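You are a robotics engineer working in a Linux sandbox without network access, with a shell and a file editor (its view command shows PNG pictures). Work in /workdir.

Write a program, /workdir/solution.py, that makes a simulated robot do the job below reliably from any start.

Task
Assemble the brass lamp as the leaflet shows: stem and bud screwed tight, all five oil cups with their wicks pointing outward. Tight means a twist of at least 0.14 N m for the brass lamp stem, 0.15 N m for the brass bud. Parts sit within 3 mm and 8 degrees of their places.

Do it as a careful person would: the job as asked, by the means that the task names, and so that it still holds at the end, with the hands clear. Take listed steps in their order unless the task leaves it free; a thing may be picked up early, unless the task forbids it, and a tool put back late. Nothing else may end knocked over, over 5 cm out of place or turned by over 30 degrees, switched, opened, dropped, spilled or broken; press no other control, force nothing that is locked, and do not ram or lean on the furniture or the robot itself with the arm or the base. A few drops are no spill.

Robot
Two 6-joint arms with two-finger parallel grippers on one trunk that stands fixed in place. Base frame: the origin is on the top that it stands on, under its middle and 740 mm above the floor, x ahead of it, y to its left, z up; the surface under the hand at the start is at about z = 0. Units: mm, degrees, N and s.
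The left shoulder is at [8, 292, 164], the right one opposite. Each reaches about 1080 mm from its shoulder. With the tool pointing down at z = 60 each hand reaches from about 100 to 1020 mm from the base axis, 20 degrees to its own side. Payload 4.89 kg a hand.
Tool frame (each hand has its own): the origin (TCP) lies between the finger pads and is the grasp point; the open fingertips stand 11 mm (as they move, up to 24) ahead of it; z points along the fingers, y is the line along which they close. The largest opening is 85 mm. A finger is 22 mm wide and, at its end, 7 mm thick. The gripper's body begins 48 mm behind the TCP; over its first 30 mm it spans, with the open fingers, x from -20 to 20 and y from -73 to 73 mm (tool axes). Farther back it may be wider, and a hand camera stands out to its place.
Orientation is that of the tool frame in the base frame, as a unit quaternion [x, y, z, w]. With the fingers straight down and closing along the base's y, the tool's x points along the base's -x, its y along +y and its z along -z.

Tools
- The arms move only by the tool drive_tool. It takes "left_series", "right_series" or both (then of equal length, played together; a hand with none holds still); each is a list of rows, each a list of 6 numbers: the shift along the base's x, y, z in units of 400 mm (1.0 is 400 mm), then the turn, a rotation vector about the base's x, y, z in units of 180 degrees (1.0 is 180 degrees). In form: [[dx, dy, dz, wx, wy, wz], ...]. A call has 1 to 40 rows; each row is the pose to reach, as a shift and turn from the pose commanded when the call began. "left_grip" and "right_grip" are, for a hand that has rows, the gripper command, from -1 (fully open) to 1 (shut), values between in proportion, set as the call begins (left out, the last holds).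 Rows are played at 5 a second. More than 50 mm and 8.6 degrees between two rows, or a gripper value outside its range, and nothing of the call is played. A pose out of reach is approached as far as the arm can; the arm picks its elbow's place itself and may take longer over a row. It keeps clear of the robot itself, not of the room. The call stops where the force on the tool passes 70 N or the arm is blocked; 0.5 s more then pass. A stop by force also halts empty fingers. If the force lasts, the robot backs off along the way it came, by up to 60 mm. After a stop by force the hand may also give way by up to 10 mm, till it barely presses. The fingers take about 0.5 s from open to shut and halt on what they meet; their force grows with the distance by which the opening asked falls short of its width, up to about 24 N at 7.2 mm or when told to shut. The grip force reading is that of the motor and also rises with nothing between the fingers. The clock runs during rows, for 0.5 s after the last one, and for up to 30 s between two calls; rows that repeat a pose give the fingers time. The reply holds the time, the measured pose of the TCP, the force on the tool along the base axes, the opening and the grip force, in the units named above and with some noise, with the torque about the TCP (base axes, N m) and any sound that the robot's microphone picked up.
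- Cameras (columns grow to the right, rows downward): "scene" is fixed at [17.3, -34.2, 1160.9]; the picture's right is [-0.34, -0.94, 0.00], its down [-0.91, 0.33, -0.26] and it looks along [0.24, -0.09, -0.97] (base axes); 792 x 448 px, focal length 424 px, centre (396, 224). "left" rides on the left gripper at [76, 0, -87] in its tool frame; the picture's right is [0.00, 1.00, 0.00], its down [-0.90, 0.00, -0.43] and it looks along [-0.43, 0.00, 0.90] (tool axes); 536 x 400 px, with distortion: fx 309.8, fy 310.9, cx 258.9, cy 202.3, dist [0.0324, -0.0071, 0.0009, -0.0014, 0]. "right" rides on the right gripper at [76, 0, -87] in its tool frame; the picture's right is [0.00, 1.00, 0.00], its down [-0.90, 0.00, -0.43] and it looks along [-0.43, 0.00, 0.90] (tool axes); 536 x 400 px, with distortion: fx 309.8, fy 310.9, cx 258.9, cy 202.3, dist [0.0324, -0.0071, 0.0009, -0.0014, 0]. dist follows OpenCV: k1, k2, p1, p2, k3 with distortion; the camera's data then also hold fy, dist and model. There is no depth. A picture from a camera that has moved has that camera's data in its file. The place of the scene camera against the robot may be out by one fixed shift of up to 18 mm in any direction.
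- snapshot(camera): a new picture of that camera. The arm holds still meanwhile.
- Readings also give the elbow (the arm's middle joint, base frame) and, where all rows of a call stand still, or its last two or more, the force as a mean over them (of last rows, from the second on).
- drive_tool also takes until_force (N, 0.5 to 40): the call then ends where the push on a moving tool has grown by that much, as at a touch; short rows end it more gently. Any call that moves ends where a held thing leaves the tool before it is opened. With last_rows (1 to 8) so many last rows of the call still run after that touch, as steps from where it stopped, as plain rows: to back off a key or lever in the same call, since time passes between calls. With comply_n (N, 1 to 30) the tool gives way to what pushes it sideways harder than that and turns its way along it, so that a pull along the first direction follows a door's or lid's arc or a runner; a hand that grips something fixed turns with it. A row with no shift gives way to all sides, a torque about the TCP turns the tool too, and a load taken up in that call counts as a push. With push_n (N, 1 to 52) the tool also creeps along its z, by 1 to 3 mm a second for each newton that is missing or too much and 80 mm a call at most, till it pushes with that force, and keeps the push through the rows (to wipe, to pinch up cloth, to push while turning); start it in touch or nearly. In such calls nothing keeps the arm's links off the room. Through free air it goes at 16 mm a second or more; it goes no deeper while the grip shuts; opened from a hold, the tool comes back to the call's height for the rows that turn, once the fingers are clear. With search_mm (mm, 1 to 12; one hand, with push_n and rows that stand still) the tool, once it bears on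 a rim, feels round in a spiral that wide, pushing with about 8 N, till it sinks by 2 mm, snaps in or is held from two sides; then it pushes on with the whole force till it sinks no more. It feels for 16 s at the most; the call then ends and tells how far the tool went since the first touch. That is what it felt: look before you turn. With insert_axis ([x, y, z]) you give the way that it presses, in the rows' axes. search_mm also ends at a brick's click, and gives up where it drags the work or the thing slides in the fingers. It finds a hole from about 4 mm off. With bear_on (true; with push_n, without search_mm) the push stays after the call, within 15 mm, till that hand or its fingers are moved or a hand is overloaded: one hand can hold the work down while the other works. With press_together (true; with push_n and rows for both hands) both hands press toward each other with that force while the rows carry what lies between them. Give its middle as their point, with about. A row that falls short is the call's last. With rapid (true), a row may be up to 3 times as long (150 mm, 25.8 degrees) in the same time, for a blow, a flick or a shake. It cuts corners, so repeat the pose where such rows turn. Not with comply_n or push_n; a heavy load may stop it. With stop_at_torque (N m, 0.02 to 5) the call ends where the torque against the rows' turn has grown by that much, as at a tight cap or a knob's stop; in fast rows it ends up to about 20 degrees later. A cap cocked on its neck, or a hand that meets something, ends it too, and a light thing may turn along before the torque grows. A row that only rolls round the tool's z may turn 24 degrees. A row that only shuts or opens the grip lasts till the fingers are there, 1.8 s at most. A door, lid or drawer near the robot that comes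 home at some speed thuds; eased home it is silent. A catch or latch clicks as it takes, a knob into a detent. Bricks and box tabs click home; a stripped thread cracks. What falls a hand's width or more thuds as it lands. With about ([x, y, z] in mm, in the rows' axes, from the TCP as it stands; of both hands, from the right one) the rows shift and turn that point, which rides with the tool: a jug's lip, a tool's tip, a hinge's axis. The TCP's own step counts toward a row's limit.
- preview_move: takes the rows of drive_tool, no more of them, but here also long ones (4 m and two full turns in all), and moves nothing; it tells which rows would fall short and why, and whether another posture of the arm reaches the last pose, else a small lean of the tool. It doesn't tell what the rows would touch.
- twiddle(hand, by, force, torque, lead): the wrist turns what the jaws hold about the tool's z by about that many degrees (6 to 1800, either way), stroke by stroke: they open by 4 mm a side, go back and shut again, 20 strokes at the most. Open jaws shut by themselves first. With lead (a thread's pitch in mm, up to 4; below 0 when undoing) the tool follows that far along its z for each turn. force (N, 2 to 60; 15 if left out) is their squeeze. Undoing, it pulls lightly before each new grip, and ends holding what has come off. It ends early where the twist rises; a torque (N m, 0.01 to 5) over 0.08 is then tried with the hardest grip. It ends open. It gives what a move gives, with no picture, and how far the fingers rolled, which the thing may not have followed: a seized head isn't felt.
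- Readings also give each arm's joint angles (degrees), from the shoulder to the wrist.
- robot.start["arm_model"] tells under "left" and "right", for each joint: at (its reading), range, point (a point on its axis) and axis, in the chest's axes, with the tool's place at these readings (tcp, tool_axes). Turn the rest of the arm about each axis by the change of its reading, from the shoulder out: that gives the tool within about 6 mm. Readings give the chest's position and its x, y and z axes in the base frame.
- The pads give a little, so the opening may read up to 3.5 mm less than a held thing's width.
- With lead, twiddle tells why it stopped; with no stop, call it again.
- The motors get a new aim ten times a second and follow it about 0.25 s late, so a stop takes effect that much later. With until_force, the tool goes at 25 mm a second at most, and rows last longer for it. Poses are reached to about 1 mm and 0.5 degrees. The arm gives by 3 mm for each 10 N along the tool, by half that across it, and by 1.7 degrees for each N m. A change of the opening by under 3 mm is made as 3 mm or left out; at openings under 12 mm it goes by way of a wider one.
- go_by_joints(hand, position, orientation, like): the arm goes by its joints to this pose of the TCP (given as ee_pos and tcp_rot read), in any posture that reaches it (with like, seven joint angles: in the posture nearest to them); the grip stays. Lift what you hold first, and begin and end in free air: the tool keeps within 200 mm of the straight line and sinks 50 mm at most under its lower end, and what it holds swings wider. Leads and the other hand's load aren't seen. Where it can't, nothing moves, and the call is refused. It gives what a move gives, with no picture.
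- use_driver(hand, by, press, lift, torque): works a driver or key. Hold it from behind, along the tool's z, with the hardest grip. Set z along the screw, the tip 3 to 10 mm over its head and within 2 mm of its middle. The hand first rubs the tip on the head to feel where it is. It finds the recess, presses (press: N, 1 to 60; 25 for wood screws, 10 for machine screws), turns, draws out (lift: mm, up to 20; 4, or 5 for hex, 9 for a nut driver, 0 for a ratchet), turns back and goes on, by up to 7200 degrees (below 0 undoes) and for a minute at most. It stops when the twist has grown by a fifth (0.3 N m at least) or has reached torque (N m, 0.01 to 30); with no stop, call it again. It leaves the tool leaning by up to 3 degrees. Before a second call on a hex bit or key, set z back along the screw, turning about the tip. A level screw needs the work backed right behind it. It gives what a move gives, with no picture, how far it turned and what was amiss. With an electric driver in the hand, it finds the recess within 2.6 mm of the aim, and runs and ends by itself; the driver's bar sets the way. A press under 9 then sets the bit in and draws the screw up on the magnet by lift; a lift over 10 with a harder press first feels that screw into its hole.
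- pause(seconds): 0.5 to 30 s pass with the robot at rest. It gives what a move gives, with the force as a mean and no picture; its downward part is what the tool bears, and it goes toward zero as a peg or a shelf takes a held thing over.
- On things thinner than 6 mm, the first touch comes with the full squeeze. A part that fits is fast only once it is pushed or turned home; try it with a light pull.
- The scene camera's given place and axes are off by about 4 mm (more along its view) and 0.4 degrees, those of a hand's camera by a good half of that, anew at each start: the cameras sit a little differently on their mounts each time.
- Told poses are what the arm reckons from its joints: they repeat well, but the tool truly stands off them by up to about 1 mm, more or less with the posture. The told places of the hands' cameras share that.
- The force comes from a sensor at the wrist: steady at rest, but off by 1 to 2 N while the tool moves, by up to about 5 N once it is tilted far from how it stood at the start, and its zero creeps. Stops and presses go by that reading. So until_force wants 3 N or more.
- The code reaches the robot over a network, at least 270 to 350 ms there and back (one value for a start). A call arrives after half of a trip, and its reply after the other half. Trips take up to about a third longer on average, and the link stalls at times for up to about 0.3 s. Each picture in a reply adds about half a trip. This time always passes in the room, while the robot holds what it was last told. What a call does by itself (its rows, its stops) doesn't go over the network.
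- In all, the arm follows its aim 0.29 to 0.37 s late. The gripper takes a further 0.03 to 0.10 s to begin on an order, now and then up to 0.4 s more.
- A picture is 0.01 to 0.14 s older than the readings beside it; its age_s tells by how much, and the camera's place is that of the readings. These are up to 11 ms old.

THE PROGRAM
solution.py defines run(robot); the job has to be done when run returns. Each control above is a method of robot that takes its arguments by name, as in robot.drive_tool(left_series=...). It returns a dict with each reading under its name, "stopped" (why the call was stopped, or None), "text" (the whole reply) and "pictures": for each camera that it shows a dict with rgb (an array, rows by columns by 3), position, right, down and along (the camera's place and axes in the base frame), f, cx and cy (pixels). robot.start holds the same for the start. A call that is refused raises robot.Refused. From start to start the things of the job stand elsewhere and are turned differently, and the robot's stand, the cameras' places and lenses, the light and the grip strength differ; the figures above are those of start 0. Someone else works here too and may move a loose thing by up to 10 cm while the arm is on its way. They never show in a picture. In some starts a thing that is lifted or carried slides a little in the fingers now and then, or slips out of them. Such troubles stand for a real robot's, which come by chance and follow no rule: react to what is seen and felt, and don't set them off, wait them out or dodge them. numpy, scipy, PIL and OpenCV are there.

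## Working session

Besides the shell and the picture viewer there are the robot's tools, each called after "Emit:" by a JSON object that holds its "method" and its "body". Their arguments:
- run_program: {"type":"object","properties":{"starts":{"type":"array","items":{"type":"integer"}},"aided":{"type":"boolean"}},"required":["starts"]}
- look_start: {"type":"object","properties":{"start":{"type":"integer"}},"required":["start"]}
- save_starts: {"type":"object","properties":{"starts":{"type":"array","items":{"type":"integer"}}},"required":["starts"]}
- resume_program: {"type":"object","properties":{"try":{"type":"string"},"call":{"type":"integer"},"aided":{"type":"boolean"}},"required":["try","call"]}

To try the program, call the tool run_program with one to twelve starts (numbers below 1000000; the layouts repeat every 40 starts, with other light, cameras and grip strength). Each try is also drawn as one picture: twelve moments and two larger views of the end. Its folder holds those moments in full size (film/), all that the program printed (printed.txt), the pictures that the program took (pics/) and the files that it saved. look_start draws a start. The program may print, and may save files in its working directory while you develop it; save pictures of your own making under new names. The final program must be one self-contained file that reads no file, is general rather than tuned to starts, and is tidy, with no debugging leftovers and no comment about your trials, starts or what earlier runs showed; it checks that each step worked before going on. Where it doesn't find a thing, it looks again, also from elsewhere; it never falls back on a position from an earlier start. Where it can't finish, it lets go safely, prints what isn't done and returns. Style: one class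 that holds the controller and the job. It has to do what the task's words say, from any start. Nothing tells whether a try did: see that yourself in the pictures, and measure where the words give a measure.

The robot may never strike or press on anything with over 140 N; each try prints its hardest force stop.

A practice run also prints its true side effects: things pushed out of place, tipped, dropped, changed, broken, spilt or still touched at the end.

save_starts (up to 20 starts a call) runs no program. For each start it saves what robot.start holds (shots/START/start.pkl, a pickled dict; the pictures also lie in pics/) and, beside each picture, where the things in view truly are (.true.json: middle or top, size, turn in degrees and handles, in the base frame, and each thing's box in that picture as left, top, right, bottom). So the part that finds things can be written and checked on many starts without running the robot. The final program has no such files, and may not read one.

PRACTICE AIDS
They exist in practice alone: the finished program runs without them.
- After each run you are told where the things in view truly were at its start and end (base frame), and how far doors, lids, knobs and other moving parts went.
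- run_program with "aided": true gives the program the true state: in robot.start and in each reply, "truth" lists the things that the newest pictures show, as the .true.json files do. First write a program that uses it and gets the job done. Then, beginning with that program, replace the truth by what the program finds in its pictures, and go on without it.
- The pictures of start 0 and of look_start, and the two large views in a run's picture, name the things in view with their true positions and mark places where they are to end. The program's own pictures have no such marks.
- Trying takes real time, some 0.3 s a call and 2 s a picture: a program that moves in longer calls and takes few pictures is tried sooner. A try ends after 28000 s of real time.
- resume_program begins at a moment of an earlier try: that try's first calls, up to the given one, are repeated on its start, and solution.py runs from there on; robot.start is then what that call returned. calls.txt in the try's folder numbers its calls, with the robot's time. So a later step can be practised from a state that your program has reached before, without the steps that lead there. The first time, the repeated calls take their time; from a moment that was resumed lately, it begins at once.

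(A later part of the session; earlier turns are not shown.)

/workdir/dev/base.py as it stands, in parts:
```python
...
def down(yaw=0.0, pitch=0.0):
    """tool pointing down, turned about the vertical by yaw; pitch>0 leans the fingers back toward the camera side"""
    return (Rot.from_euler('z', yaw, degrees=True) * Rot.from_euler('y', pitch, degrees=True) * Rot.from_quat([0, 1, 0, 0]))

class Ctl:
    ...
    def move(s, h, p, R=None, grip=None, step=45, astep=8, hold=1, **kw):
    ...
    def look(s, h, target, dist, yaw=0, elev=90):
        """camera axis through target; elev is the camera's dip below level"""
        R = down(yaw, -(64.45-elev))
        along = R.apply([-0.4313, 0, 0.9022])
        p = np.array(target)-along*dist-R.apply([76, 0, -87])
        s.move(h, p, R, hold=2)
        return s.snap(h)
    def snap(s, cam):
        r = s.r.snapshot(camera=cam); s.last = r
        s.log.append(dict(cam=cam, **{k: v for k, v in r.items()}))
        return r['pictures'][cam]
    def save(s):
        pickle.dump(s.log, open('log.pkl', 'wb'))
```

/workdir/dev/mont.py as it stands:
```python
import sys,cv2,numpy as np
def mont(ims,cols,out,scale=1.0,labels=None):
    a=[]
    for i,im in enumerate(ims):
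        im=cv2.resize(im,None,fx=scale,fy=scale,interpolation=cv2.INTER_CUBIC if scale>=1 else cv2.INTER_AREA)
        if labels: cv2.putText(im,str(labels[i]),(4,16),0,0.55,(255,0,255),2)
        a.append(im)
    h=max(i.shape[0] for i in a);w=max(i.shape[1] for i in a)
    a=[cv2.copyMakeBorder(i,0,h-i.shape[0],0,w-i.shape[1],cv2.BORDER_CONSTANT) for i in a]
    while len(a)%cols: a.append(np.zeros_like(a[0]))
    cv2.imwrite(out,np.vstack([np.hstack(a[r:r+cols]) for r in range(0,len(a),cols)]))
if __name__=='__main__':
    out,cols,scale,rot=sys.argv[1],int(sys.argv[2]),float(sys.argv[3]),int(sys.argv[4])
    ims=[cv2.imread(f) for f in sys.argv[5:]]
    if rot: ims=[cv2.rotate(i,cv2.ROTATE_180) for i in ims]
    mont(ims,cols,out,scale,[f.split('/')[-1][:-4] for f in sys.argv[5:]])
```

Emit:
{"method": "run_program", "body": {"starts": [0], "aided": true}}

```text
start 0: the program ran to its end; ended at 86 s after 44 calls; force stops 0; side effects: none; picture: runs/005_start0/film.png
truly, at the start (base frame, mm): brass lamp foot middle [279.0, 54.0, 24.0], turned -79.0 degrees; five-armed brass bracket middle [335.0, 306.0, 33.0], turned -91.0 degrees; brass oil cup middle [530.0, -295.0, 15.0], turned 151.0 degrees; brass oil cup middle [113.0, -126.0, 15.0], turned 118.0 degrees; brass oil cup middle [325.0, -245.0, 24.0], turned -90.0 degrees; brass oil cup middle [374.0, -83.0, 15.0], turned 168.0 degrees; brass lamp stem middle [210.0, 239.0, 80.0], turned -91.0 degrees; brass bud middle [212.0, 349.0, 42.0], turned -91.0 degrees; brass lamp leaflet middle [595.0, 1.0, 133.0], turned -93.0 degrees; oil cup board middle [330.0, -265.0, 10.0], turned -90.0 degrees
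truly, at the end (base frame, mm): brass lamp foot middle [279.0, 54.0, 24.0], turned -79.0 degrees; five-armed brass bracket middle [336.0, 306.0, 33.0], turned -93.0 degrees; brass oil cup middle [530.0, -295.0, 15.0], turned 151.0 degrees; brass oil cup middle [113.0, -126.0, 15.0], turned 118.0 degrees; brass oil cup middle [325.0, -245.0, 24.0], turned -90.0 degrees; brass oil cup middle [374.0, -83.0, 15.0], turned 168.0 degrees; brass lamp stem middle [224.0, 314.0, 35.0], turned 154.0 degrees; brass bud middle [212.0, 350.0, 42.0], turned -91.0 degrees; stem board middle [297.0, 307.0, 16.0], turned -91.0 degrees; oil cup board middle [330.0, -265.0, 10.0], turned -90.0 degrees; brass lamp leaflet middle [595.0, 1.0, 133.0], turned -93.0 degrees
2.8, -2.6] M [0.57, 0.34, 0.14] op 85.3 0.0 t 44.6 None []
right move [328.5 269.3  90. ] -> [328.8 269.1  90.1] ang 0.14 F [0.9, -1.9, -1.5] M [0.34, 0.12, 0.11] op 85.3 0.1 t 47.4 None []
right move [300. 100. 250.] -> [300.2 100.2 249.9] ang 0.21 F [0.8, -2.1, -2.3] M [0.43, 0.09, 0.1] op 85.3 0.2 t 50.4 None []
right move [ 300. -200.  300.] -> [ 300.3 -199.2  299.9] ang 0.31 F [0.5, -1.6, -2.3] M [0.37, 0.07, 0.08] op 85.3 0.0 t 53.0 None []
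left move [210. 239. 220.] -> [209.7 239.7 220.1] ang 0.00 F [0.2, -0.2, -0.1] M [0.03, 0.02, 0.01] op 55.1 0.0 t 55.4 None []
left move [210. 239. 110.] -> [209.3 239.3 110.2] ang 0.00 F [-0.1, 0.1, 0.1] M [0.0, -0.01, 0.01] op 55.1 0.1 t 57.8 None []
left move [210. 239. 110.] -> [209.4 239.3 110.3] ang 0.00 F [0.1, 0.0, -0.1] M [0.03, 0.02, 0.01] op 0.0 18.6 t 60.7 None []
left move [210. 239. 140.] -> [209.4 239.  140.2] ang 0.00 F [-0.4, 0.1, -0.9] M [-0.01, -0.07, 0.01] op 0.0 19.1 t 63.2 None []
left move [300. 100. 320.] -> [300.   99.6 319.8] ang 0.00 F [-0.2, 0.0, -0.8] M [0.0, -0.03, 0.01] op 0.0 19.0 t 65.7 None []
right move [300.   61.3 296. ] -> [300.8  61.6 296.2] ang 0.01 F [2.7, -3.1, -2.9] M [0.59, 0.23, 0.35] op 85.3 0.0 t 68.9 None []
right move [300.   53.  250.9] -> [300.   53.7 251. ] ang 0.18 F [3.7, -3.9, -3.5] M [0.58, 0.15, 0.52] op 85.3 0.1 t 71.5 None []
right move [ 300. -250.  300.] -> [ 300.  -249.6  299.9] ang 0.28 F [-0.2, 0.4, 0.1] M [-0.06, -0.03, 0.01] op 85.3 0.1 t 76.2 None []
left move [279.  54. 150.] -> [278.6  54.7 149.9] ang 0.00 F [-0.1, -0.4, 0.1] M [0.08, -0.01, -0.01] op 0.0 18.9 t 78.6 None []
left move [279.  54. 120.] -> [279.1  53.7 120.6] ang 0.00 F [-0.1, -0.2, 0.1] M [0.02, -0.02, 0.01] op 0.0 18.8 t 83.2 None []
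time: 85.0
left_ee_pos: [279.1, 53.7, 120.7]
left_tcp_rot: [0.0, 1.0, 0.0, 0.0]
left_contact_force: [-0.2, -0.6, 0.0]
left_mean force: [-0.1, -0.34, 0.01]
left_moment: [0.09, -0.04, 0.01]
left_opening: 0.0
left_finger_force: 19.2
left_joint angles: [40.8, -2.1, 0.0, 127.3, 125.2, 90.0, 40.8]
left_elbow: [44.1, 425.1, 588.9]
right_ee_pos: [300.1, -249.6, 300.0]
right_tcp_rot: [-0.002, 1.0, 0.0, -0.001]
right_contact_force: [-0.3, 0.5, -0.1]
right_mean force: [-0.31, 0.38, -0.06]
right_moment: [-0.08, -0.04, 0.0]
right_opening: 85.3
right_finger_force: 0.0
right_joint angles: [8.2, -32.6, 0.0, 119.7, 87.0, 89.9, 8.0]
right_elbow: [-167.9, -446.0, 521.9]
chest position: [-0.1, -0.1, 163.8]
chest axes: [[1.0, 0.0, 0.0], [0.0, 1.0, 0.0], [0.0, 0.0, 1.0]]
```

```bash
cd /workdir; head -32 runs/005_start0/printed.txt | cut -c1-200; ls runs/005_start0/pics/*.png; P=runs/005_start0/pics; python3 dev/mont.py pics/a.png 2 1.7 1 $(ls $P/*_right.png | sed -n 2,5p)
```

```text
left move [400. 350. 320.] -> [399.8 350.  320. ] ang 0.11 F [0.3, -0.2, 0.0] M [0.05, 0.04, 0.01] op 85.3 0.0 t 2.7 None []
right move [ 400. -300.  300.] -> [ 399.8 -299.7  300.2] ang 0.00 F [-0.1, -0.2, 0.1] M [0.04, 0.0, 0.0] op 85.3 0.1 t 4.8 None []
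right move [ 390. -330.   55.] -> [ 389.9 -330.2   55.4] ang 0.00 F [0.6, -0.2, -0.2] M [0.03, 0.09, 0.01] op 85.3 0.1 t 7.6 None []
right move [ 390. -330.   25.] -> [ 389.9 -330.3   30.5] ang 0.00 F [0.0, -0.3, 1.2] M [0.06, -0.03, 0.0] op 85.3 0.4 t 10.6 stopped in row 10 (right hand): the force on the tool changed by as much as
touch 85 [389.8, -330.3, 30.5] [-0.1, -0.2, 1.1] 85.3
right move [ 390. -330.   55.] -> [ 389.1 -329.8   55.2] ang 0.00 F [-0.6, -0.3, 0.1] M [0.03, -0.09, 0.0] op 60.5 0.0 t 14.2 None []
right move [ 390. -330.   25.] -> [ 389.7 -329.9   38.4] ang 0.00 F [0.6, 0.4, 1.1] M [-0.05, 0.04, 0.0] op 60.5 0.1 t 16.6 stopped in row 8 (right hand): the force on the tool changed by as much as w
touch 60 [389.6, -329.9, 38.4] [0.4, 0.4, 0.7] 60.5
right move [ 390. -330.   55.] -> [ 390.1 -330.    54.8] ang 0.11 F [0.4, -0.3, -0.3] M [0.04, 0.07, -0.01] op 42.5 0.0 t 20.3 None []
right move [ 390. -330.   25.] -> [ 389.9 -329.9   41.8] ang 0.11 F [0.2, 0.0, 1.5] M [0.01, -0.03, 0.01] op 42.5 0.1 t 22.5 stopped in row 7 (right hand): the force on the tool changed by as much as 
touch 42 [389.9, -330.0, 41.8] [0.2, -0.3, 1.1] 42.5
right move [ 390. -330.   55.] -> [ 390.2 -330.2   55.1] ang 0.11 F [0.1, -0.8, 0.0] M [0.11, 0.02, 0.0] op 26.3 0.1 t 26.2 None []
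right move [ 390. -330.   25.] -> [ 390.  -330.1   43.4] ang 0.11 F [1.2, 0.3, 0.9] M [-0.02, 0.09, 0.02] op 26.3 0.0 t 28.3 stopped in row 6 (right hand): the force on the tool changed by as much as 
touch 26 [390.0, -330.1, 43.4] [0.5, 0.4, 0.6] 26.3
right move [ 350. -250.  250.] -> [ 350.1 -249.4  250. ] ang 0.00 F [0.8, -0.5, -0.4] M [0.08, 0.1, -0.01] op 85.3 0.0 t 32.5 None []
right move [279.  -13.3  95.6] -> [279.2 -13.5  95.5] ang 0.26 F [0.7, -1.9, -1.8] M [0.37, 0.11, 0.09] op 85.3 0.0 t 36.6 None []
right move [279.   40.1  87.6] -> [279.3  40.6  87.5] ang 0.19 F [0.9, -2.4, -1.6] M [0.42, 0.13, 0.08] op 85.3 0.1 t 38.9 None []
right move [ 300. -100.  250.] -> [300.3 -99.6 250. ] ang 0.29 F [0.6, -1.6, -2.2] M [0.36, 0.12, 0.07] op 85.3 0.0 t 41.6 None []
right move [222.  205.9 125.8] -> [222.2 206.1 125.6] ang 0.04 F [2.1, -2.8, -2.6] M [0.57, 0.34, 0.14] op 85.3 0.0 t 44.6 None []
right move [328.5 269.3  90. ] -> [328.8 269.1  90.1] ang 0.14 F [0.9, -1.9, -1.5] M [0.34, 0.12, 0.11] op 85.3 0.1 t 47.4 None []
right move [300. 100. 250.] -> [300.2 100.2 249.9] ang 0.21 F [0.8, -2.1, -2.3] M [0.43, 0.09, 0.1] op 85.3 0.2 t 50.4 None []
right move [ 300. -200.  300.] -> [ 300.3 -199.2  299.9] ang 0.31 F [0.5, -1.6, -2.3] M [0.37, 0.07, 0.08] op 85.3 0.0 t 53.0 None []
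left move [210. 239. 220.] -> [209.7 239.7 220.1] ang 0.00 F [0.2, -0.2, -0.1] M [0.03, 0.02, 0.01] op 55.1 0.0 t 55.4 None []
left move [210. 239. 110.] -> [209.3 239.3 110.2] ang 0.00 F [-0.1, 0.1, 0.1] M [0.0, -0.01, 0.01] op 55.1 0.1 t 57.8 None []
left move [210. 239. 110.] -> [209.4 239.3 110.3] ang 0.00 F [0.1, 0.0, -0.1] M [0.03, 0.02, 0.01] op 0.0 18.6 t 60.7 None []
left move [210. 239. 140.] -> [209.4 239.  140.2] ang 0.00 F [-0.4, 0.1, -0.9] M [-0.01, -0.07, 0.01] op 0.0 19.1 t 63.2 None []
left move [300. 100. 320.] -> [300.   99.6 319.8] ang 0.00 F [-0.2, 0.0, -0.8] M [0.0, -0.03, 0.01] op 0.0 19.0 t 65.7 None []
right move [300.   61.3 296. ] -> [300.8  61.6 296.2] ang 0.01 F [2.7, -3.1, -2.9] M [0.59, 0.23, 0.35] op 85.3 0.0 t 68.9 None []
right move [300.   53.  250.9] -> [300.   53.7 251. ] ang 0.18 F [3.7, -3.9, -3.5] M [0.58, 0.15, 0.52] op 85.3 0.1 t 71.5 None []
right move [ 300. -250.  300.] -> [ 300.  -249.6  299.9] ang 0.28 F [-0.2, 0.4, 0.1] M [-0.06, -0.03, 0.01] op 85.3 0.1 t 76.2 None []
left move [279.  54. 150.] -> [278.6  54.7 149.9] ang 0.00 F [-0.1, -0.4, 0.1] M [0.08, -0.01, -0.01] op 0.0 18.9 t 78.6 None []
left move [279.  54. 120.] -> [279.1  53.7 120.6] ang 0.00 F [-0.1, -0.2, 0.1] M [0.02, -0.02, 0.01] op 0.0 18.8 t 83.2 None []
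runs/005_start0/pics/000_left.png
runs/005_start0/pics/000_right.png
runs/005_start0/pics/000_scene.png
runs/005_start0/pics/022_right.png
runs/005_start0/pics/025_right.png
runs/005_start0/pics/029_right.png
runs/005_start0/pics/031_right.png
runs/005_start0/pics/038_left.png
runs/005_start0/pics/040_left.png
runs/005_start0/pics/044_left.png
runs/005_start0/pics/047_right.png
runs/005_start0/pics/049_right.png
runs/005_start0/pics/053_left.png
runs/005_start0/pics/057_left.png
```

View /workdir/pics/a.png

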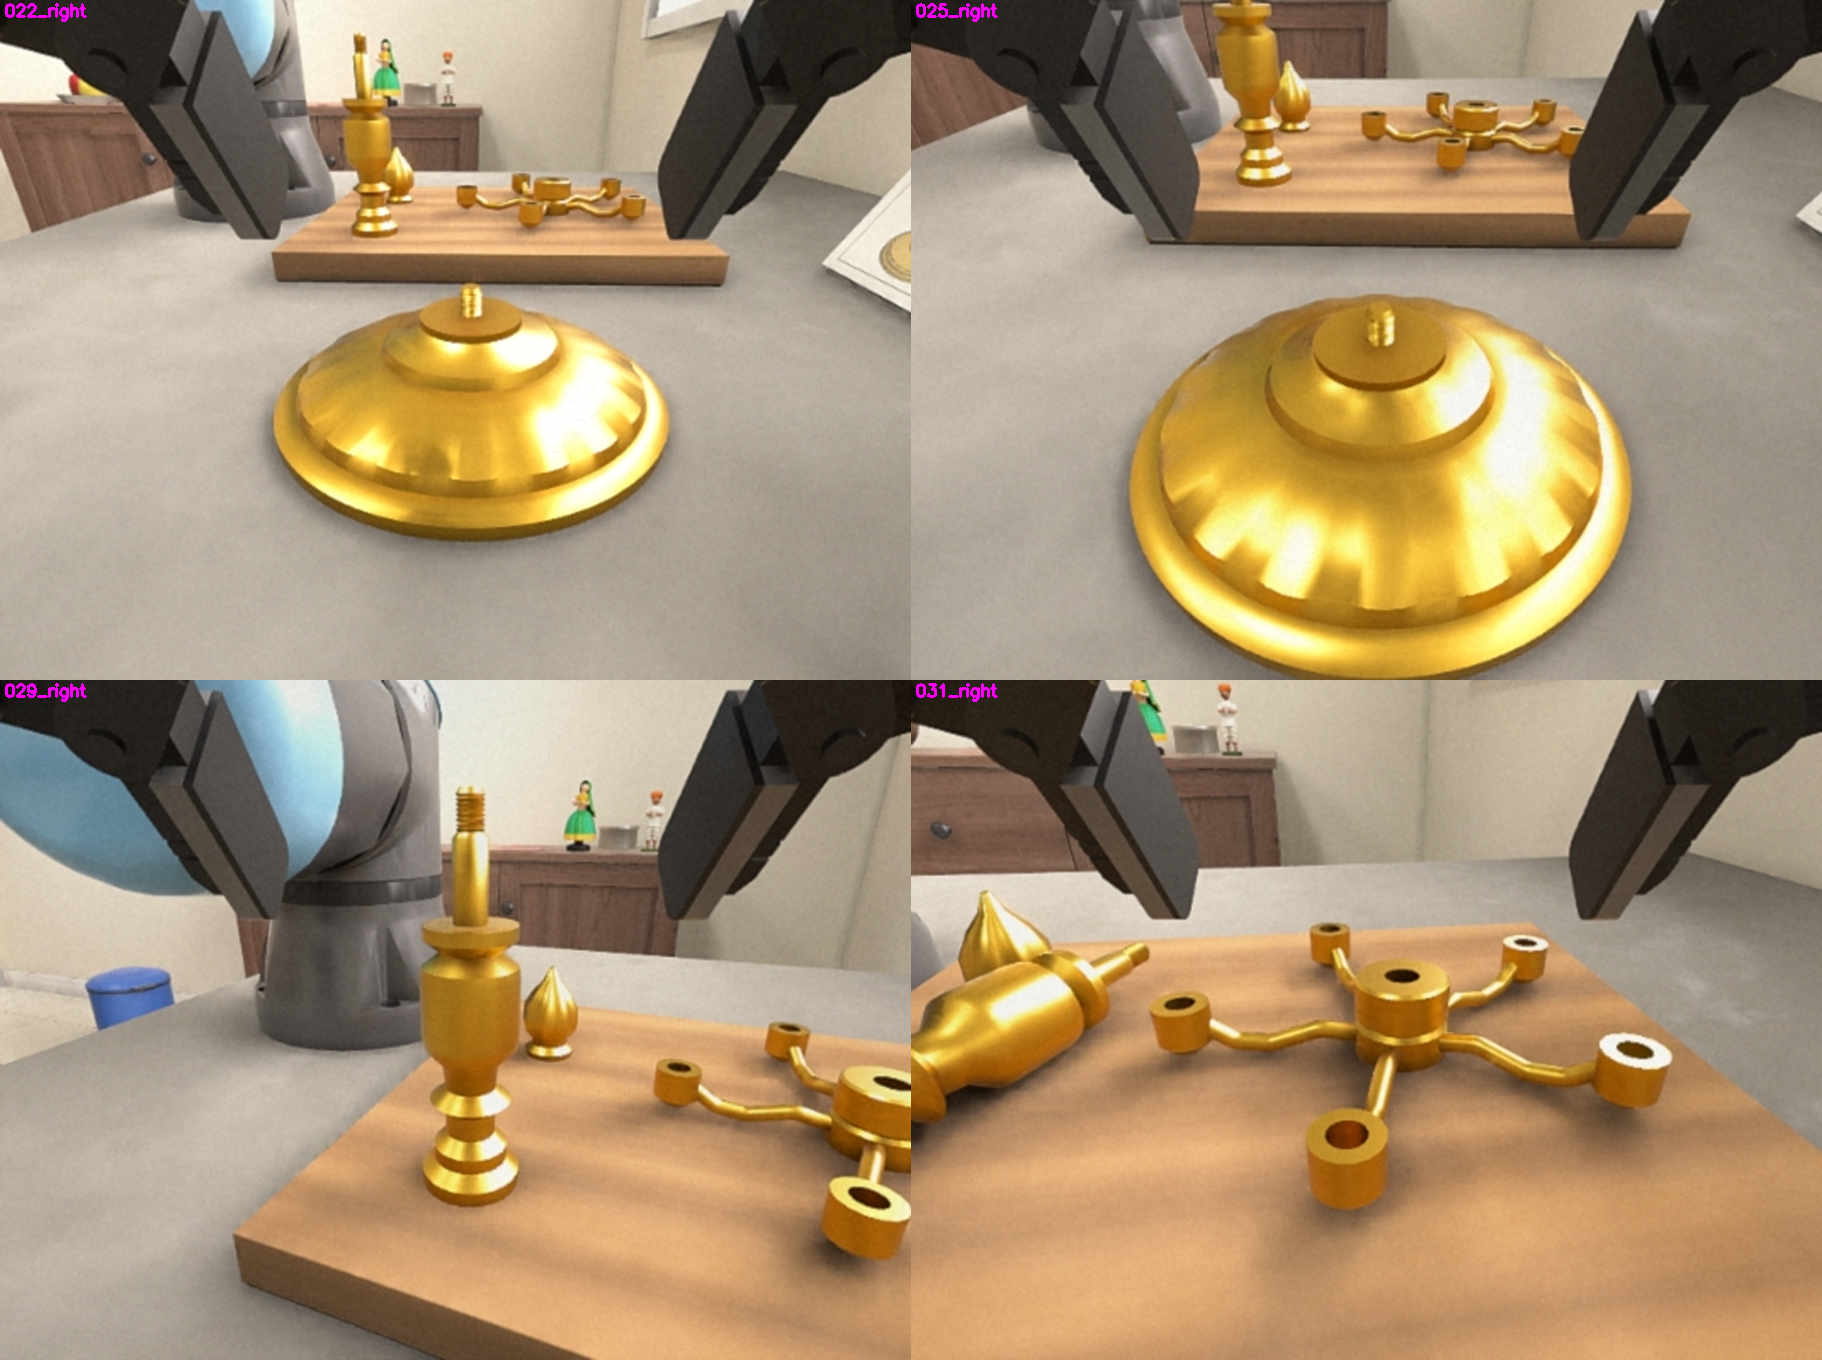

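```bash
cd /workdir; cat > dev/geo.py <<'E'
import numpy as np,cv2,json,pickle
def load(path):
    j=json.load(open(path+'.json')); j['bgr']=cv2.imread(path+'.png'); return j
def proj(c,P):
    P=np.asarray(P,float); d=P-np.array(c['position'])
    z=d@np.array(c['along']); x=d@np.array(c['right'])/z; y=d@np.array(c['down'])/z
    if 'dist' in c:
        k1,k2,p1,p2,k3=c['dist']; r2=x*x+y*y; k=1+k1*r2+k2*r2*r2
        x,y=x*k+2*p1*x*y+p2*(r2+2*x*x),y*k+p1*(r2+2*y*y)+2*p2*x*y
    return np.stack([c['cx']+c['f']*x,c['cy']+c.get('fy',c['f'])*y],-1)
def rect(c,O,U,V,ur,vr,s=6,grid=10):
    u=np.arange(ur[0],ur[1],1/s);v=np.arange(vr[1],vr[0],-1/s)
    P=np.array(O)+u[None,:,None]*np.array(U)+v[:,None,None]*np.array(V)
    q=proj(c,P).astype(np.float32)-0.5
    im=cv2.remap(c['bgr'],q[...,0],q[...,1],cv2.INTER_CUBIC)
    o=im.copy()
    if grid:
        for a in range(int(np.ceil(ur[0]/grid))*grid,int(ur[1]),grid):
            x=int((a-ur[0])*s);cv2.line(o,(x,0),(x,o.shape[0]),(255,0,0),1);cv2.putText(im,str(a),(x+2,12),0,.4,(255,0,0));cv2.putText(o,str(a),(x+2,12),0,.4,(255,0,0))
        for a in range(int(np.ceil(vr[0]/grid))*grid,int(vr[1]),grid):
            y=int((vr[1]-a)*s);cv2.line(o,(0,y),(o.shape[1],y),(255,0,0),1);cv2.putText(im,str(a),(2,y-2),0,.4,(255,0,0));cv2.putText(o,str(a),(2,y-2),0,.4,(255,0,0))
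    return cv2.addWeighted(im,.6,o,.4,0)
def side(c,O,ur,vr,s=6,grid=10):
    d=np.array(O,float)-c['position'];d[2]=0;d/=np.linalg.norm(d)
    return rect(c,O,[d[1],-d[0],0],[0,0,1],ur,vr,s,grid)
E
cat > dev/e3.py <<'E'
def g(w): return 1-2*w/85
def show(c, p, off, dist=150):
    c.snap('left')
    c.move('left', [300, 100, 320], down(0), hold=2)
    c.snap('left')
    c.move('right', [300, -100, 300], down(90, -64))
    c.look('right', [300, 100, 320-off], dist, 90, 0)
    c.look('right', [300, 100, 320-off-8], dist, 90, -25)
    c.move('right', [300, -150, 300], down(90, -64))
def pick(c, p, w, R):
    c.move('left', [p[0], p[1], 220], R, grip=g(w))
    c.move('left', p, step=20, hold=2)
    c.snap('left')
    c.move('left', p, grip=1, hold=4)
    c.move('left', [p[0], p[1], p[2]+30], step=8)
    c.move('left', [p[0], p[1], 260])
def put(c, p, R, w):
    c.move('left', [p[0], p[1], 260], R)
    c.move('left', [p[0], p[1], p[2]+20])
    c.move('left', [p[0], p[1], p[2]-2], step=3, until_force=4)
    c.move('left', c.cmd['left'][0], grip=g(w), hold=3)
    c.move('left', [p[0], p[1], 260])
def run(robot):
    c = Ctl(robot)
    c.move('left', [400, 350, 320])
    c.move('right', [400, -300, 300])
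    for p, w, R, off in (([374, -82, 39], 62, down(168-90), 25), ([210, 239, 105], 55, down(0), 40), ([212, 349, 55], 50, down(0), 20), ([330, 306, 59], 50, down(0), 25)):
        pick(c, p, w, R)
        show(c, p, off, 150 if p[0] != 330 else 200)
        put(c, p, R, w)
    c.save()
E
cat dev/base.py dev/e3.py > solution.py
python3 - <<'E'
import sys; sys.path.insert(0,'dev')
from geo import *
from mont import mont
P='runs/005_start0/pics/'
a=side(load(P+'029_right'),[210,239,20],(-25,25),(-10,130),7)
b=side(load(P+'022_right'),[279,54,0],(-80,80),(-40,60),7)
c=load('runs/004_start0/pics/021_left')
d=rect(c,[335,306,42],[1,0,0],[0,1,0],(-85,85),(-80,80),6)
cv2.imwrite('pics/a.png',np.hstack([cv2.copyMakeBorder(i,0,980-i.shape[0],0,0,0) for i in (a,d)]))
E
```

```text
(no output)
```

View /workdir/pics/a.png

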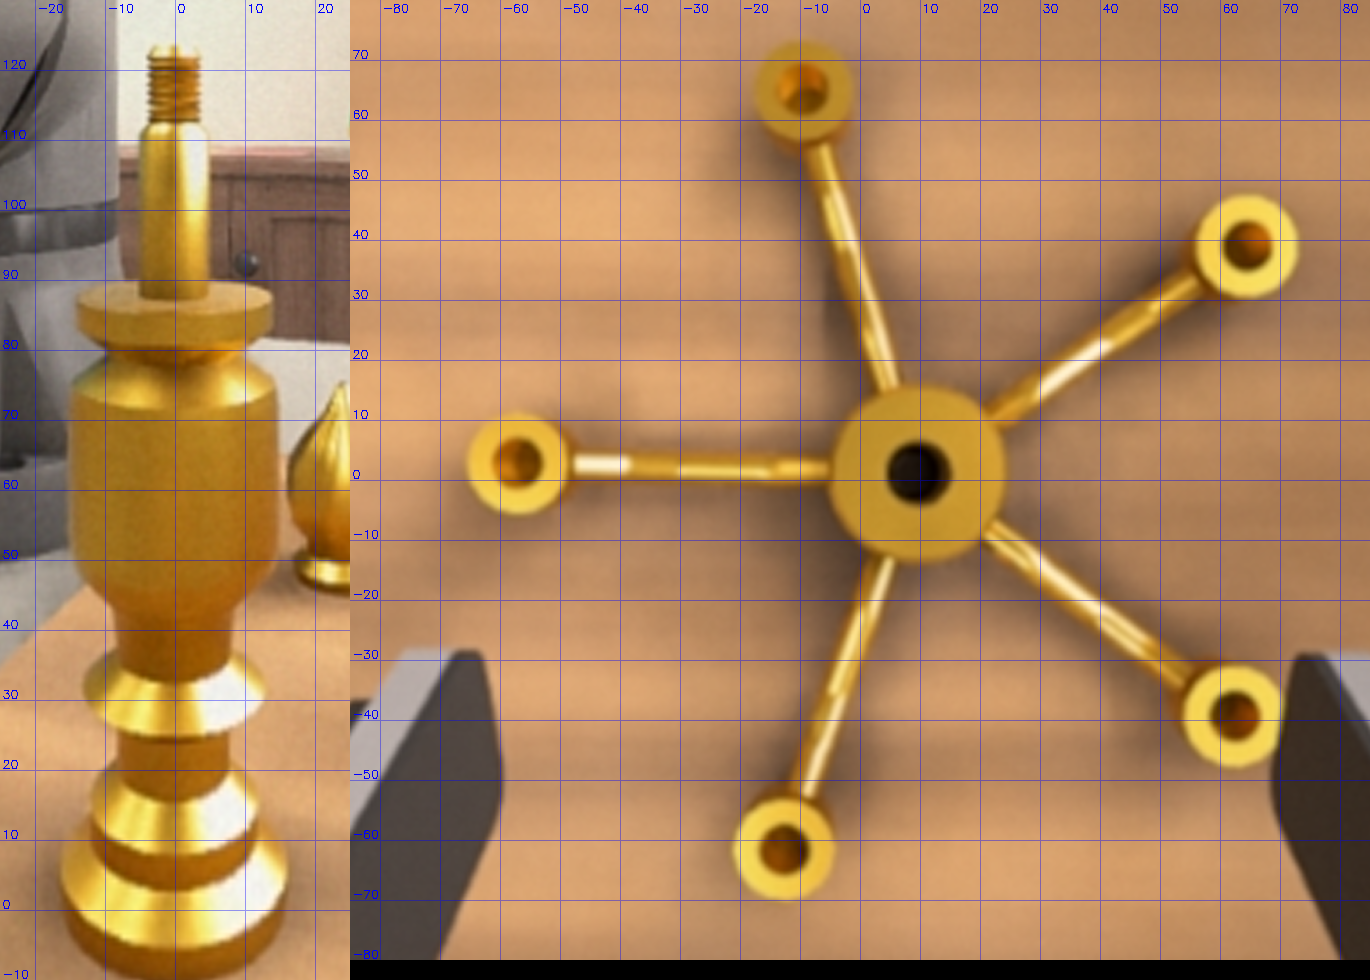

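```bash
cd /workdir; sed -i 's/\[374, -82, 39\]/[373, -87.4, 37]/; s/\[330, 306, 59\]/[341.5, 306, 59]/; s/p\[0\] != 330/p[0] != 341.5/' dev/e3.py; cat dev/base.py dev/e3.py > solution.py
```

```text
(no output)
```

Emit:
{"method": "run_program", "body": {"starts": [0], "aided": true}}

```text
start 0: the program crashed; ended at 41 s after 20 calls; force stops 1, the hardest at 70 N; side effects: samai cup is still touched; picture: runs/006_start0/film.png
truly, at the start (base frame, mm): brass lamp foot middle [279.0, 54.0, 24.0], turned -79.0 degrees; five-armed brass bracket middle [335.0, 306.0, 33.0], turned -91.0 degrees; brass oil cup middle [530.0, -295.0, 15.0], turned 151.0 degrees; brass oil cup middle [113.0, -126.0, 15.0], turned 118.0 degrees; brass oil cup middle [325.0, -245.0, 24.0], turned -90.0 degrees; brass oil cup middle [374.0, -83.0, 15.0], turned 168.0 degrees; brass lamp stem middle [210.0, 239.0, 80.0], turned -91.0 degrees; brass bud middle [212.0, 349.0, 42.0], turned -91.0 degrees; brass lamp leaflet middle [595.0, 1.0, 133.0], turned -93.0 degrees; oil cup board middle [330.0, -265.0, 10.0], turned -90.0 degrees
truly, at the end (base frame, mm): brass lamp foot middle [279.0, 54.0, 24.0], turned -79.0 degrees; five-armed brass bracket middle [335.0, 306.0, 33.0], turned -91.0 degrees; brass oil cup middle [530.0, -295.0, 15.0], turned 151.0 degrees; brass oil cup middle [113.0, -126.0, 15.0], turned 118.0 degrees; brass oil cup middle [325.0, -245.0, 24.0], turned -90.0 degrees; brass oil cup middle [378.0, -94.0, 169.0], turned 163.0 degrees; brass lamp stem middle [210.0, 239.0, 80.0], turned -91.0 degrees; brass bud middle [212.0, 349.0, 42.0], turned -91.0 degrees; brass lamp leaflet middle [595.0, 1.0, 133.0], turned -93.0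 degrees; oil cup board middle [330.0, -265.0, 10.0], turned -90.0 degrees; stem board middle [296.0, 307.0, 16.0], turned -91.0 degrees
op 62.3 0.1 t 8.0 None []
left move [373.  -87.4  37. ] -> [373.  -87.5  37.1] ang 0.16 F [0.0, -0.2, 0.1] M [0.04, 0.01, 0.01] op 62.3 0.0 t 11.4 None []
left move [373.  -87.4  37. ] -> [373.  -87.5  37.6] ang 0.16 F [0.0, 0.4, 2.9] M [0.03, 0.07, 0.0] op 41.8 24.5 t 14.2 None []
left move [373.  -87.4  67. ] -> [372.6 -87.1  67.2] ang 0.16 F [0.2, -0.5, -1.3] M [0.06, 0.04, 0.0] op 41.8 23.7 t 16.2 None []
left move [373.  -87.4 260. ] -> [372.7 -87.5 259.9] ang 0.16 F [0.2, -0.4, -1.1] M [0.05, 0.03, 0.0] op 41.8 23.9 t 18.4 None []
left move [300. 100. 320.] -> [299.7  99.9 320.2] ang 0.43 F [0.2, -0.2, -1.0] M [0.03, 0.03, -0.01] op 41.8 23.5 t 22.4 None []
right move [ 300. -100.  300.] -> [ 299.8 -100.2  300.4] ang 0.28 F [2.4, -3.2, -3.2] M [0.64, 0.22, 0.32] op 85.3 0.0 t 26.9 None []
right move [300.   61.3 326. ] -> [299.8  61.1 326.4] ang 0.20 F [2.5, -3.1, -3.9] M [0.73, 0.23, 0.33] op 85.3 0.1 t 29.1 None []
right move [300.   51.8 298.8] -> [299.7  52.2 298.8] ang 0.12 F [3.5, -4.1, -3.6] M [0.56, 0.12, 0.5] op 85.3 0.0 t 31.9 None []
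right move [ 300. -150.  300.] -> [ 299.8 -149.6  300.4] ang 0.10 F [2.3, -3.1, -3.1] M [0.61, 0.23, 0.29] op 85.3 0.1 t 35.6 None []
left move [373.  -87.4 260. ] -> [373.  -87.4 259.6] ang 0.19 F [0.1, -0.1, -0.2] M [0.01, 0.01, 0.0] op 41.8 23.3 t 38.8 None []
left move [373.  -87.4  57. ] -> [378.1 -93.2 187.2] ang 7.79 F [6.3, 2.1, -4.3] M [-0.06, 0.76, 0.55] op 41.8 23.0 t 40.5 stopped in row 4 (right hand): the force on the tool passed its limit at 70 N (the readings are from after the stop) (hand on the other arm); the commanded pose is now the measured one []
Traceback (most recent call last):
  File "solution.py", line 73, in run
    put(c, p, R, w)
    ~~~^^^^^^^^^^^^
  File "solution.py", line 63, in put
    c.move('left', [p[0], p[1], p[2]-2], step=3, until_force=4)
    ~~~~~~^^^^^^^^^^^^^^^^^^^^^^^^^^^^^^^^^^^^^^^^^^^^^^^^^^^^^
  File "solution.py", line 25, in move
    s.last = s.r.drive_tool(**a, **kw)
             ~~~~~~~~~~~~~~^^^^^^^^^^^
Refused: the rows must be a list of 1 to 40 entries
```

```bash
cd /workdir; python3 - <<'E'
s=open('dev/e3.py').read()
s=s.replace("    c.move('right', [300, -150, 300], down(90, -64))\n","    c.move('right', [300, -150, 300], down(90, -64))\n    c.move('right', [400, -450, 300], down(0))\n")
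s=s.replace("c.move('right', [400, -300, 300])","c.move('right', [400, -450, 300])")
open('dev/e3.py','w').write(s)
E
cat dev/base.py dev/e3.py > solution.py
```

```text
(no output)
```

Emit:
{"method": "run_program", "body": {"starts": [0], "aided": true}}

```text
start 0: the program crashed; ended at 129 s after 63 calls; force stops 0; side effects: none; picture: runs/007_start0/film.png
truly, at the start (base frame, mm): brass lamp foot middle [279.0, 54.0, 24.0], turned -79.0 degrees; five-armed brass bracket middle [335.0, 306.0, 33.0], turned -91.0 degrees; brass oil cup middle [530.0, -295.0, 15.0], turned 151.0 degrees; brass oil cup middle [113.0, -126.0, 15.0], turned 118.0 degrees; brass oil cup middle [325.0, -245.0, 24.0], turned -90.0 degrees; brass oil cup middle [374.0, -83.0, 15.0], turned 168.0 degrees; brass lamp stem middle [210.0, 239.0, 80.0], turned -91.0 degrees; brass bud middle [212.0, 349.0, 42.0], turned -91.0 degrees; brass lamp leaflet middle [595.0, 1.0, 133.0], turned -93.0 degrees; oil cup board middle [330.0, -265.0, 10.0], turned -90.0 degrees
truly, at the end (base frame, mm): brass lamp foot middle [279.0, 54.0, 24.0], turned -79.0 degrees; five-armed brass bracket middle [335.0, 306.0, 33.0], turned -91.0 degrees; brass oil cup middle [530.0, -295.0, 15.0], turned 151.0 degrees; brass oil cup middle [113.0, -126.0, 15.0], turned 118.0 degrees; brass oil cup middle [325.0, -245.0, 24.0], turned -90.0 degrees; brass oil cup middle [374.0, -82.0, 15.0], turned 168.0 degrees; brass oil cup middle [44.0, -282.0, 15.0], turned 40.0 degrees; brass lamp stem middle [209.0, 239.0, 80.0], turned -91.0 degrees; brass bud middle [212.0, 349.0, 42.0], turned -91.0 degrees; stem board middle [296.0, 307.0, 16.0], turned -91.0 degrees; oil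 cup board middle [330.0, -265.0, 10.0], turned -90.0 degrees
 ang 0.23 F [-0.2, -0.6, -0.3] M [0.08, -0.04, 0.01] op 50.4 0.0 t 97.0 None []
left move [212. 349.  55.] -> [212.2 346.7 219.4] ang 0.11 F [0.1, -0.1, -0.1] M [0.02, 0.0, 0.01] op 50.4 0.1 t 98.2 None []
left move [212. 349.  55.] -> [212.2 346.7 219.5] ang 0.11 F [-0.3, -0.3, 0.1] M [0.05, -0.05, 0.0] op 0.0 19.3 t 100.7 None []
left move [212. 349.  85.] -> [212.2 347.7 198.8] ang 0.00 F [-0.1, -0.4, 0.0] M [0.07, -0.01, 0.01] op 0.0 19.2 t 102.5 None []
left move [212. 349. 260.] -> [211.6 348.6 260.2] ang 0.00 F [-0.1, -0.1, -0.9] M [0.04, -0.02, 0.0] op 0.0 19.7 t 104.1 None []
left move [300. 100. 320.] -> [299.2  99.6 320. ] ang 0.11 F [-0.6, -0.2, -0.5] M [0.04, -0.08, -0.02] op 0.0 19.4 t 107.4 None []
right move [ 300. -100.  300.] -> [299.1 -99.7 300.6] ang 0.21 F [2.4, -3.5, -3.3] M [0.68, 0.21, 0.32] op 85.3 0.0 t 112.0 None []
right move [300.   61.3 331. ] -> [300.1  61.  331.6] ang 0.09 F [1.9, -3.5, -3.5] M [0.69, 0.18, 0.25] op 85.3 0.1 t 114.2 None []
right move [300.   51.8 303.8] -> [299.7  52.  304.6] ang 0.21 F [3.3, -4.4, -3.9] M [0.61, 0.12, 0.47] op 85.3 0.0 t 117.0 None []
right move [ 300. -150.  300.] -> [ 300.1 -149.5  300.3] ang 0.19 F [1.7, -3.1, -2.8] M [0.57, 0.18, 0.22] op 85.3 0.0 t 120.6 None []
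right move [ 400. -450.  300.] -> [ 400.3 -449.9  300.5] ang 0.23 F [0.0, 0.7, -0.1] M [-0.1, -0.01, 0.0] op 85.3 0.1 t 124.6 None []
left move [212. 349. 260.] -> [212.  348.5 259.9] ang 0.11 F [0.1, -0.6, -0.3] M [0.12, 0.0, -0.01] op 0.0 19.1 t 127.2 None []
left move [212. 349.  75.] -> [211.3 349.1 203.5] ang 0.16 F [0.1, -0.3, 0.1] M [0.06, 0.02, 0.0] op 0.0 19.0 t 128.6 None []
Traceback (most recent call last):
  File "solution.py", line 74, in run
    put(c, p, R, w)
    ~~~^^^^^^^^^^^^
  File "solution.py", line 64, in put
    c.move('left', [p[0], p[1], p[2]-2], step=3, until_force=4)
    ~~~~~~^^^^^^^^^^^^^^^^^^^^^^^^^^^^^^^^^^^^^^^^^^^^^^^^^^^^^
  File "solution.py", line 25, in move
    s.last = s.r.drive_tool(**a, **kw)
             ~~~~~~~~~~~~~~^^^^^^^^^^^
Refused: the rows must be a list of 1 to 40 entries
```

```bash
cd /workdir; sed -n 22,42p runs/007_start0/printed.txt | cut -c1-170;  ls runs/007_start0/pics/*.png | xargs -n1 basename | tr '\n' ' '; P=runs/007_start0/pics; python3 dev/mont.py pics/a.png 3 1.2 1 $(ls $P/*.png | sed -n '4,5p;7,10p;12,13p')
```

```text
left move [210. 239. 135.] -> [209.5 239.5 135.1] ang 0.20 F [0.1, -0.5, -4.4] M [0.1, 0.0, -0.01] op 29.9 23.5 t 62.9 None []
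left move [210. 239. 260.] -> [209.7 239.5 260.1] ang 0.20 F [-0.4, 0.0, -4.4] M [0.0, -0.05, 0.01] op 29.9 24.0 t 64.7 None []
left move [300. 100. 320.] -> [300.3  99.8 319.9] ang 0.11 F [-0.2, 0.2, -4.4] M [-0.01, -0.03, -0.01] op 29.9 24.1 t 67.5 None []
right move [ 300. -100.  300.] -> [ 299.4 -100.3  300.8] ang 0.34 F [2.9, -3.0, -3.1] M [0.6, 0.24, 0.38] op 85.3 0.1 t 72.0 None []
right move [300.   61.3 311. ] -> [299.4  61.1 311.1] ang 0.30 F [2.1, -2.7, -3.4] M [0.63, 0.18, 0.28] op 85.3 0.0 t 74.2 None []
right move [300.   51.8 283.8] -> [299.8  51.9 284.6] ang 0.21 F [3.3, -3.3, -3.8] M [0.6, 0.11, 0.48] op 85.3 0.0 t 77.1 None []
right move [ 300. -150.  300.] -> [ 299.2 -149.5  300.1] ang 0.25 F [2.2, -2.9, -3.0] M [0.6, 0.21, 0.29] op 85.3 0.0 t 80.6 None []
right move [ 400. -450.  300.] -> [ 399.9 -449.6  300.9] ang 0.11 F [-0.2, -0.7, -0.2] M [0.09, -0.04, 0.0] op 85.3 0.0 t 84.6 None []
left move [210. 239. 260.] -> [209.5 238.6 259.8] ang 0.16 F [-0.4, -0.6, -4.0] M [0.11, -0.06, -0.01] op 29.9 24.0 t 86.6 None []
left move [210. 239. 125.] -> [209.6 238.9 125.4] ang 0.16 F [-0.4, -0.3, -3.7] M [0.05, -0.06, 0.02] op 29.9 23.6 t 88.5 None []
left move [210. 239. 103.] -> [209.7 238.9 105.2] ang 0.16 F [0.2, -0.2, -2.6] M [0.04, -0.01, 0.02] op 29.9 23.5 t 91.2 stopped in row 9 (left hand): the force on the to
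left move [209.7 238.9 105.2] -> [209.7 238.9 105.2] ang 0.00 F [0.3, 0.0, 0.2] M [0.02, 0.05, 0.01] op 55.4 0.0 t 93.3 None []
left move [210. 239. 260.] -> [209.5 239.  259.6] ang 0.00 F [0.1, 0.1, -0.8] M [0.0, 0.01, -0.01] op 55.4 0.1 t 95.2 None []
left move [212. 349. 220.] -> [211.8 346.6 220.5] ang 0.23 F [-0.2, -0.6, -0.3] M [0.08, -0.04, 0.01] op 50.4 0.0 t 97.0 None []
left move [212. 349.  55.] -> [212.2 346.7 219.4] ang 0.11 F [0.1, -0.1, -0.1] M [0.02, 0.0, 0.01] op 50.4 0.1 t 98.2 None []
left move [212. 349.  55.] -> [212.2 346.7 219.5] ang 0.11 F [-0.3, -0.3, 0.1] M [0.05, -0.05, 0.0] op 0.0 19.3 t 100.7 None []
left move [212. 349.  85.] -> [212.2 347.7 198.8] ang 0.00 F [-0.1, -0.4, 0.0] M [0.07, -0.01, 0.01] op 0.0 19.2 t 102.5 None []
left move [212. 349. 260.] -> [211.6 348.6 260.2] ang 0.00 F [-0.1, -0.1, -0.9] M [0.04, -0.02, 0.0] op 0.0 19.7 t 104.1 None []
left move [300. 100. 320.] -> [299.2  99.6 320. ] ang 0.11 F [-0.6, -0.2, -0.5] M [0.04, -0.08, -0.02] op 0.0 19.4 t 107.4 None []
right move [ 300. -100.  300.] -> [299.1 -99.7 300.6] ang 0.21 F [2.4, -3.5, -3.3] M [0.68, 0.21, 0.32] op 85.3 0.0 t 112.0 None []
right move [300.   61.3 331. ] -> [300.1  61.  331.6] ang 0.09 F [1.9, -3.5, -3.5] M [0.69, 0.18, 0.25] op 85.3 0.1 t 114.2 None []
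000_left.png 000_right.png 000_scene.png 007_left.png 012_left.png 014_left.png 018_right.png 020_right.png 035_left.png 040_left.png 042_left.png 046_right.png 049_right.png 062_left.png 067_left.png 069_left.png 073_right.png 075_right.png 
```

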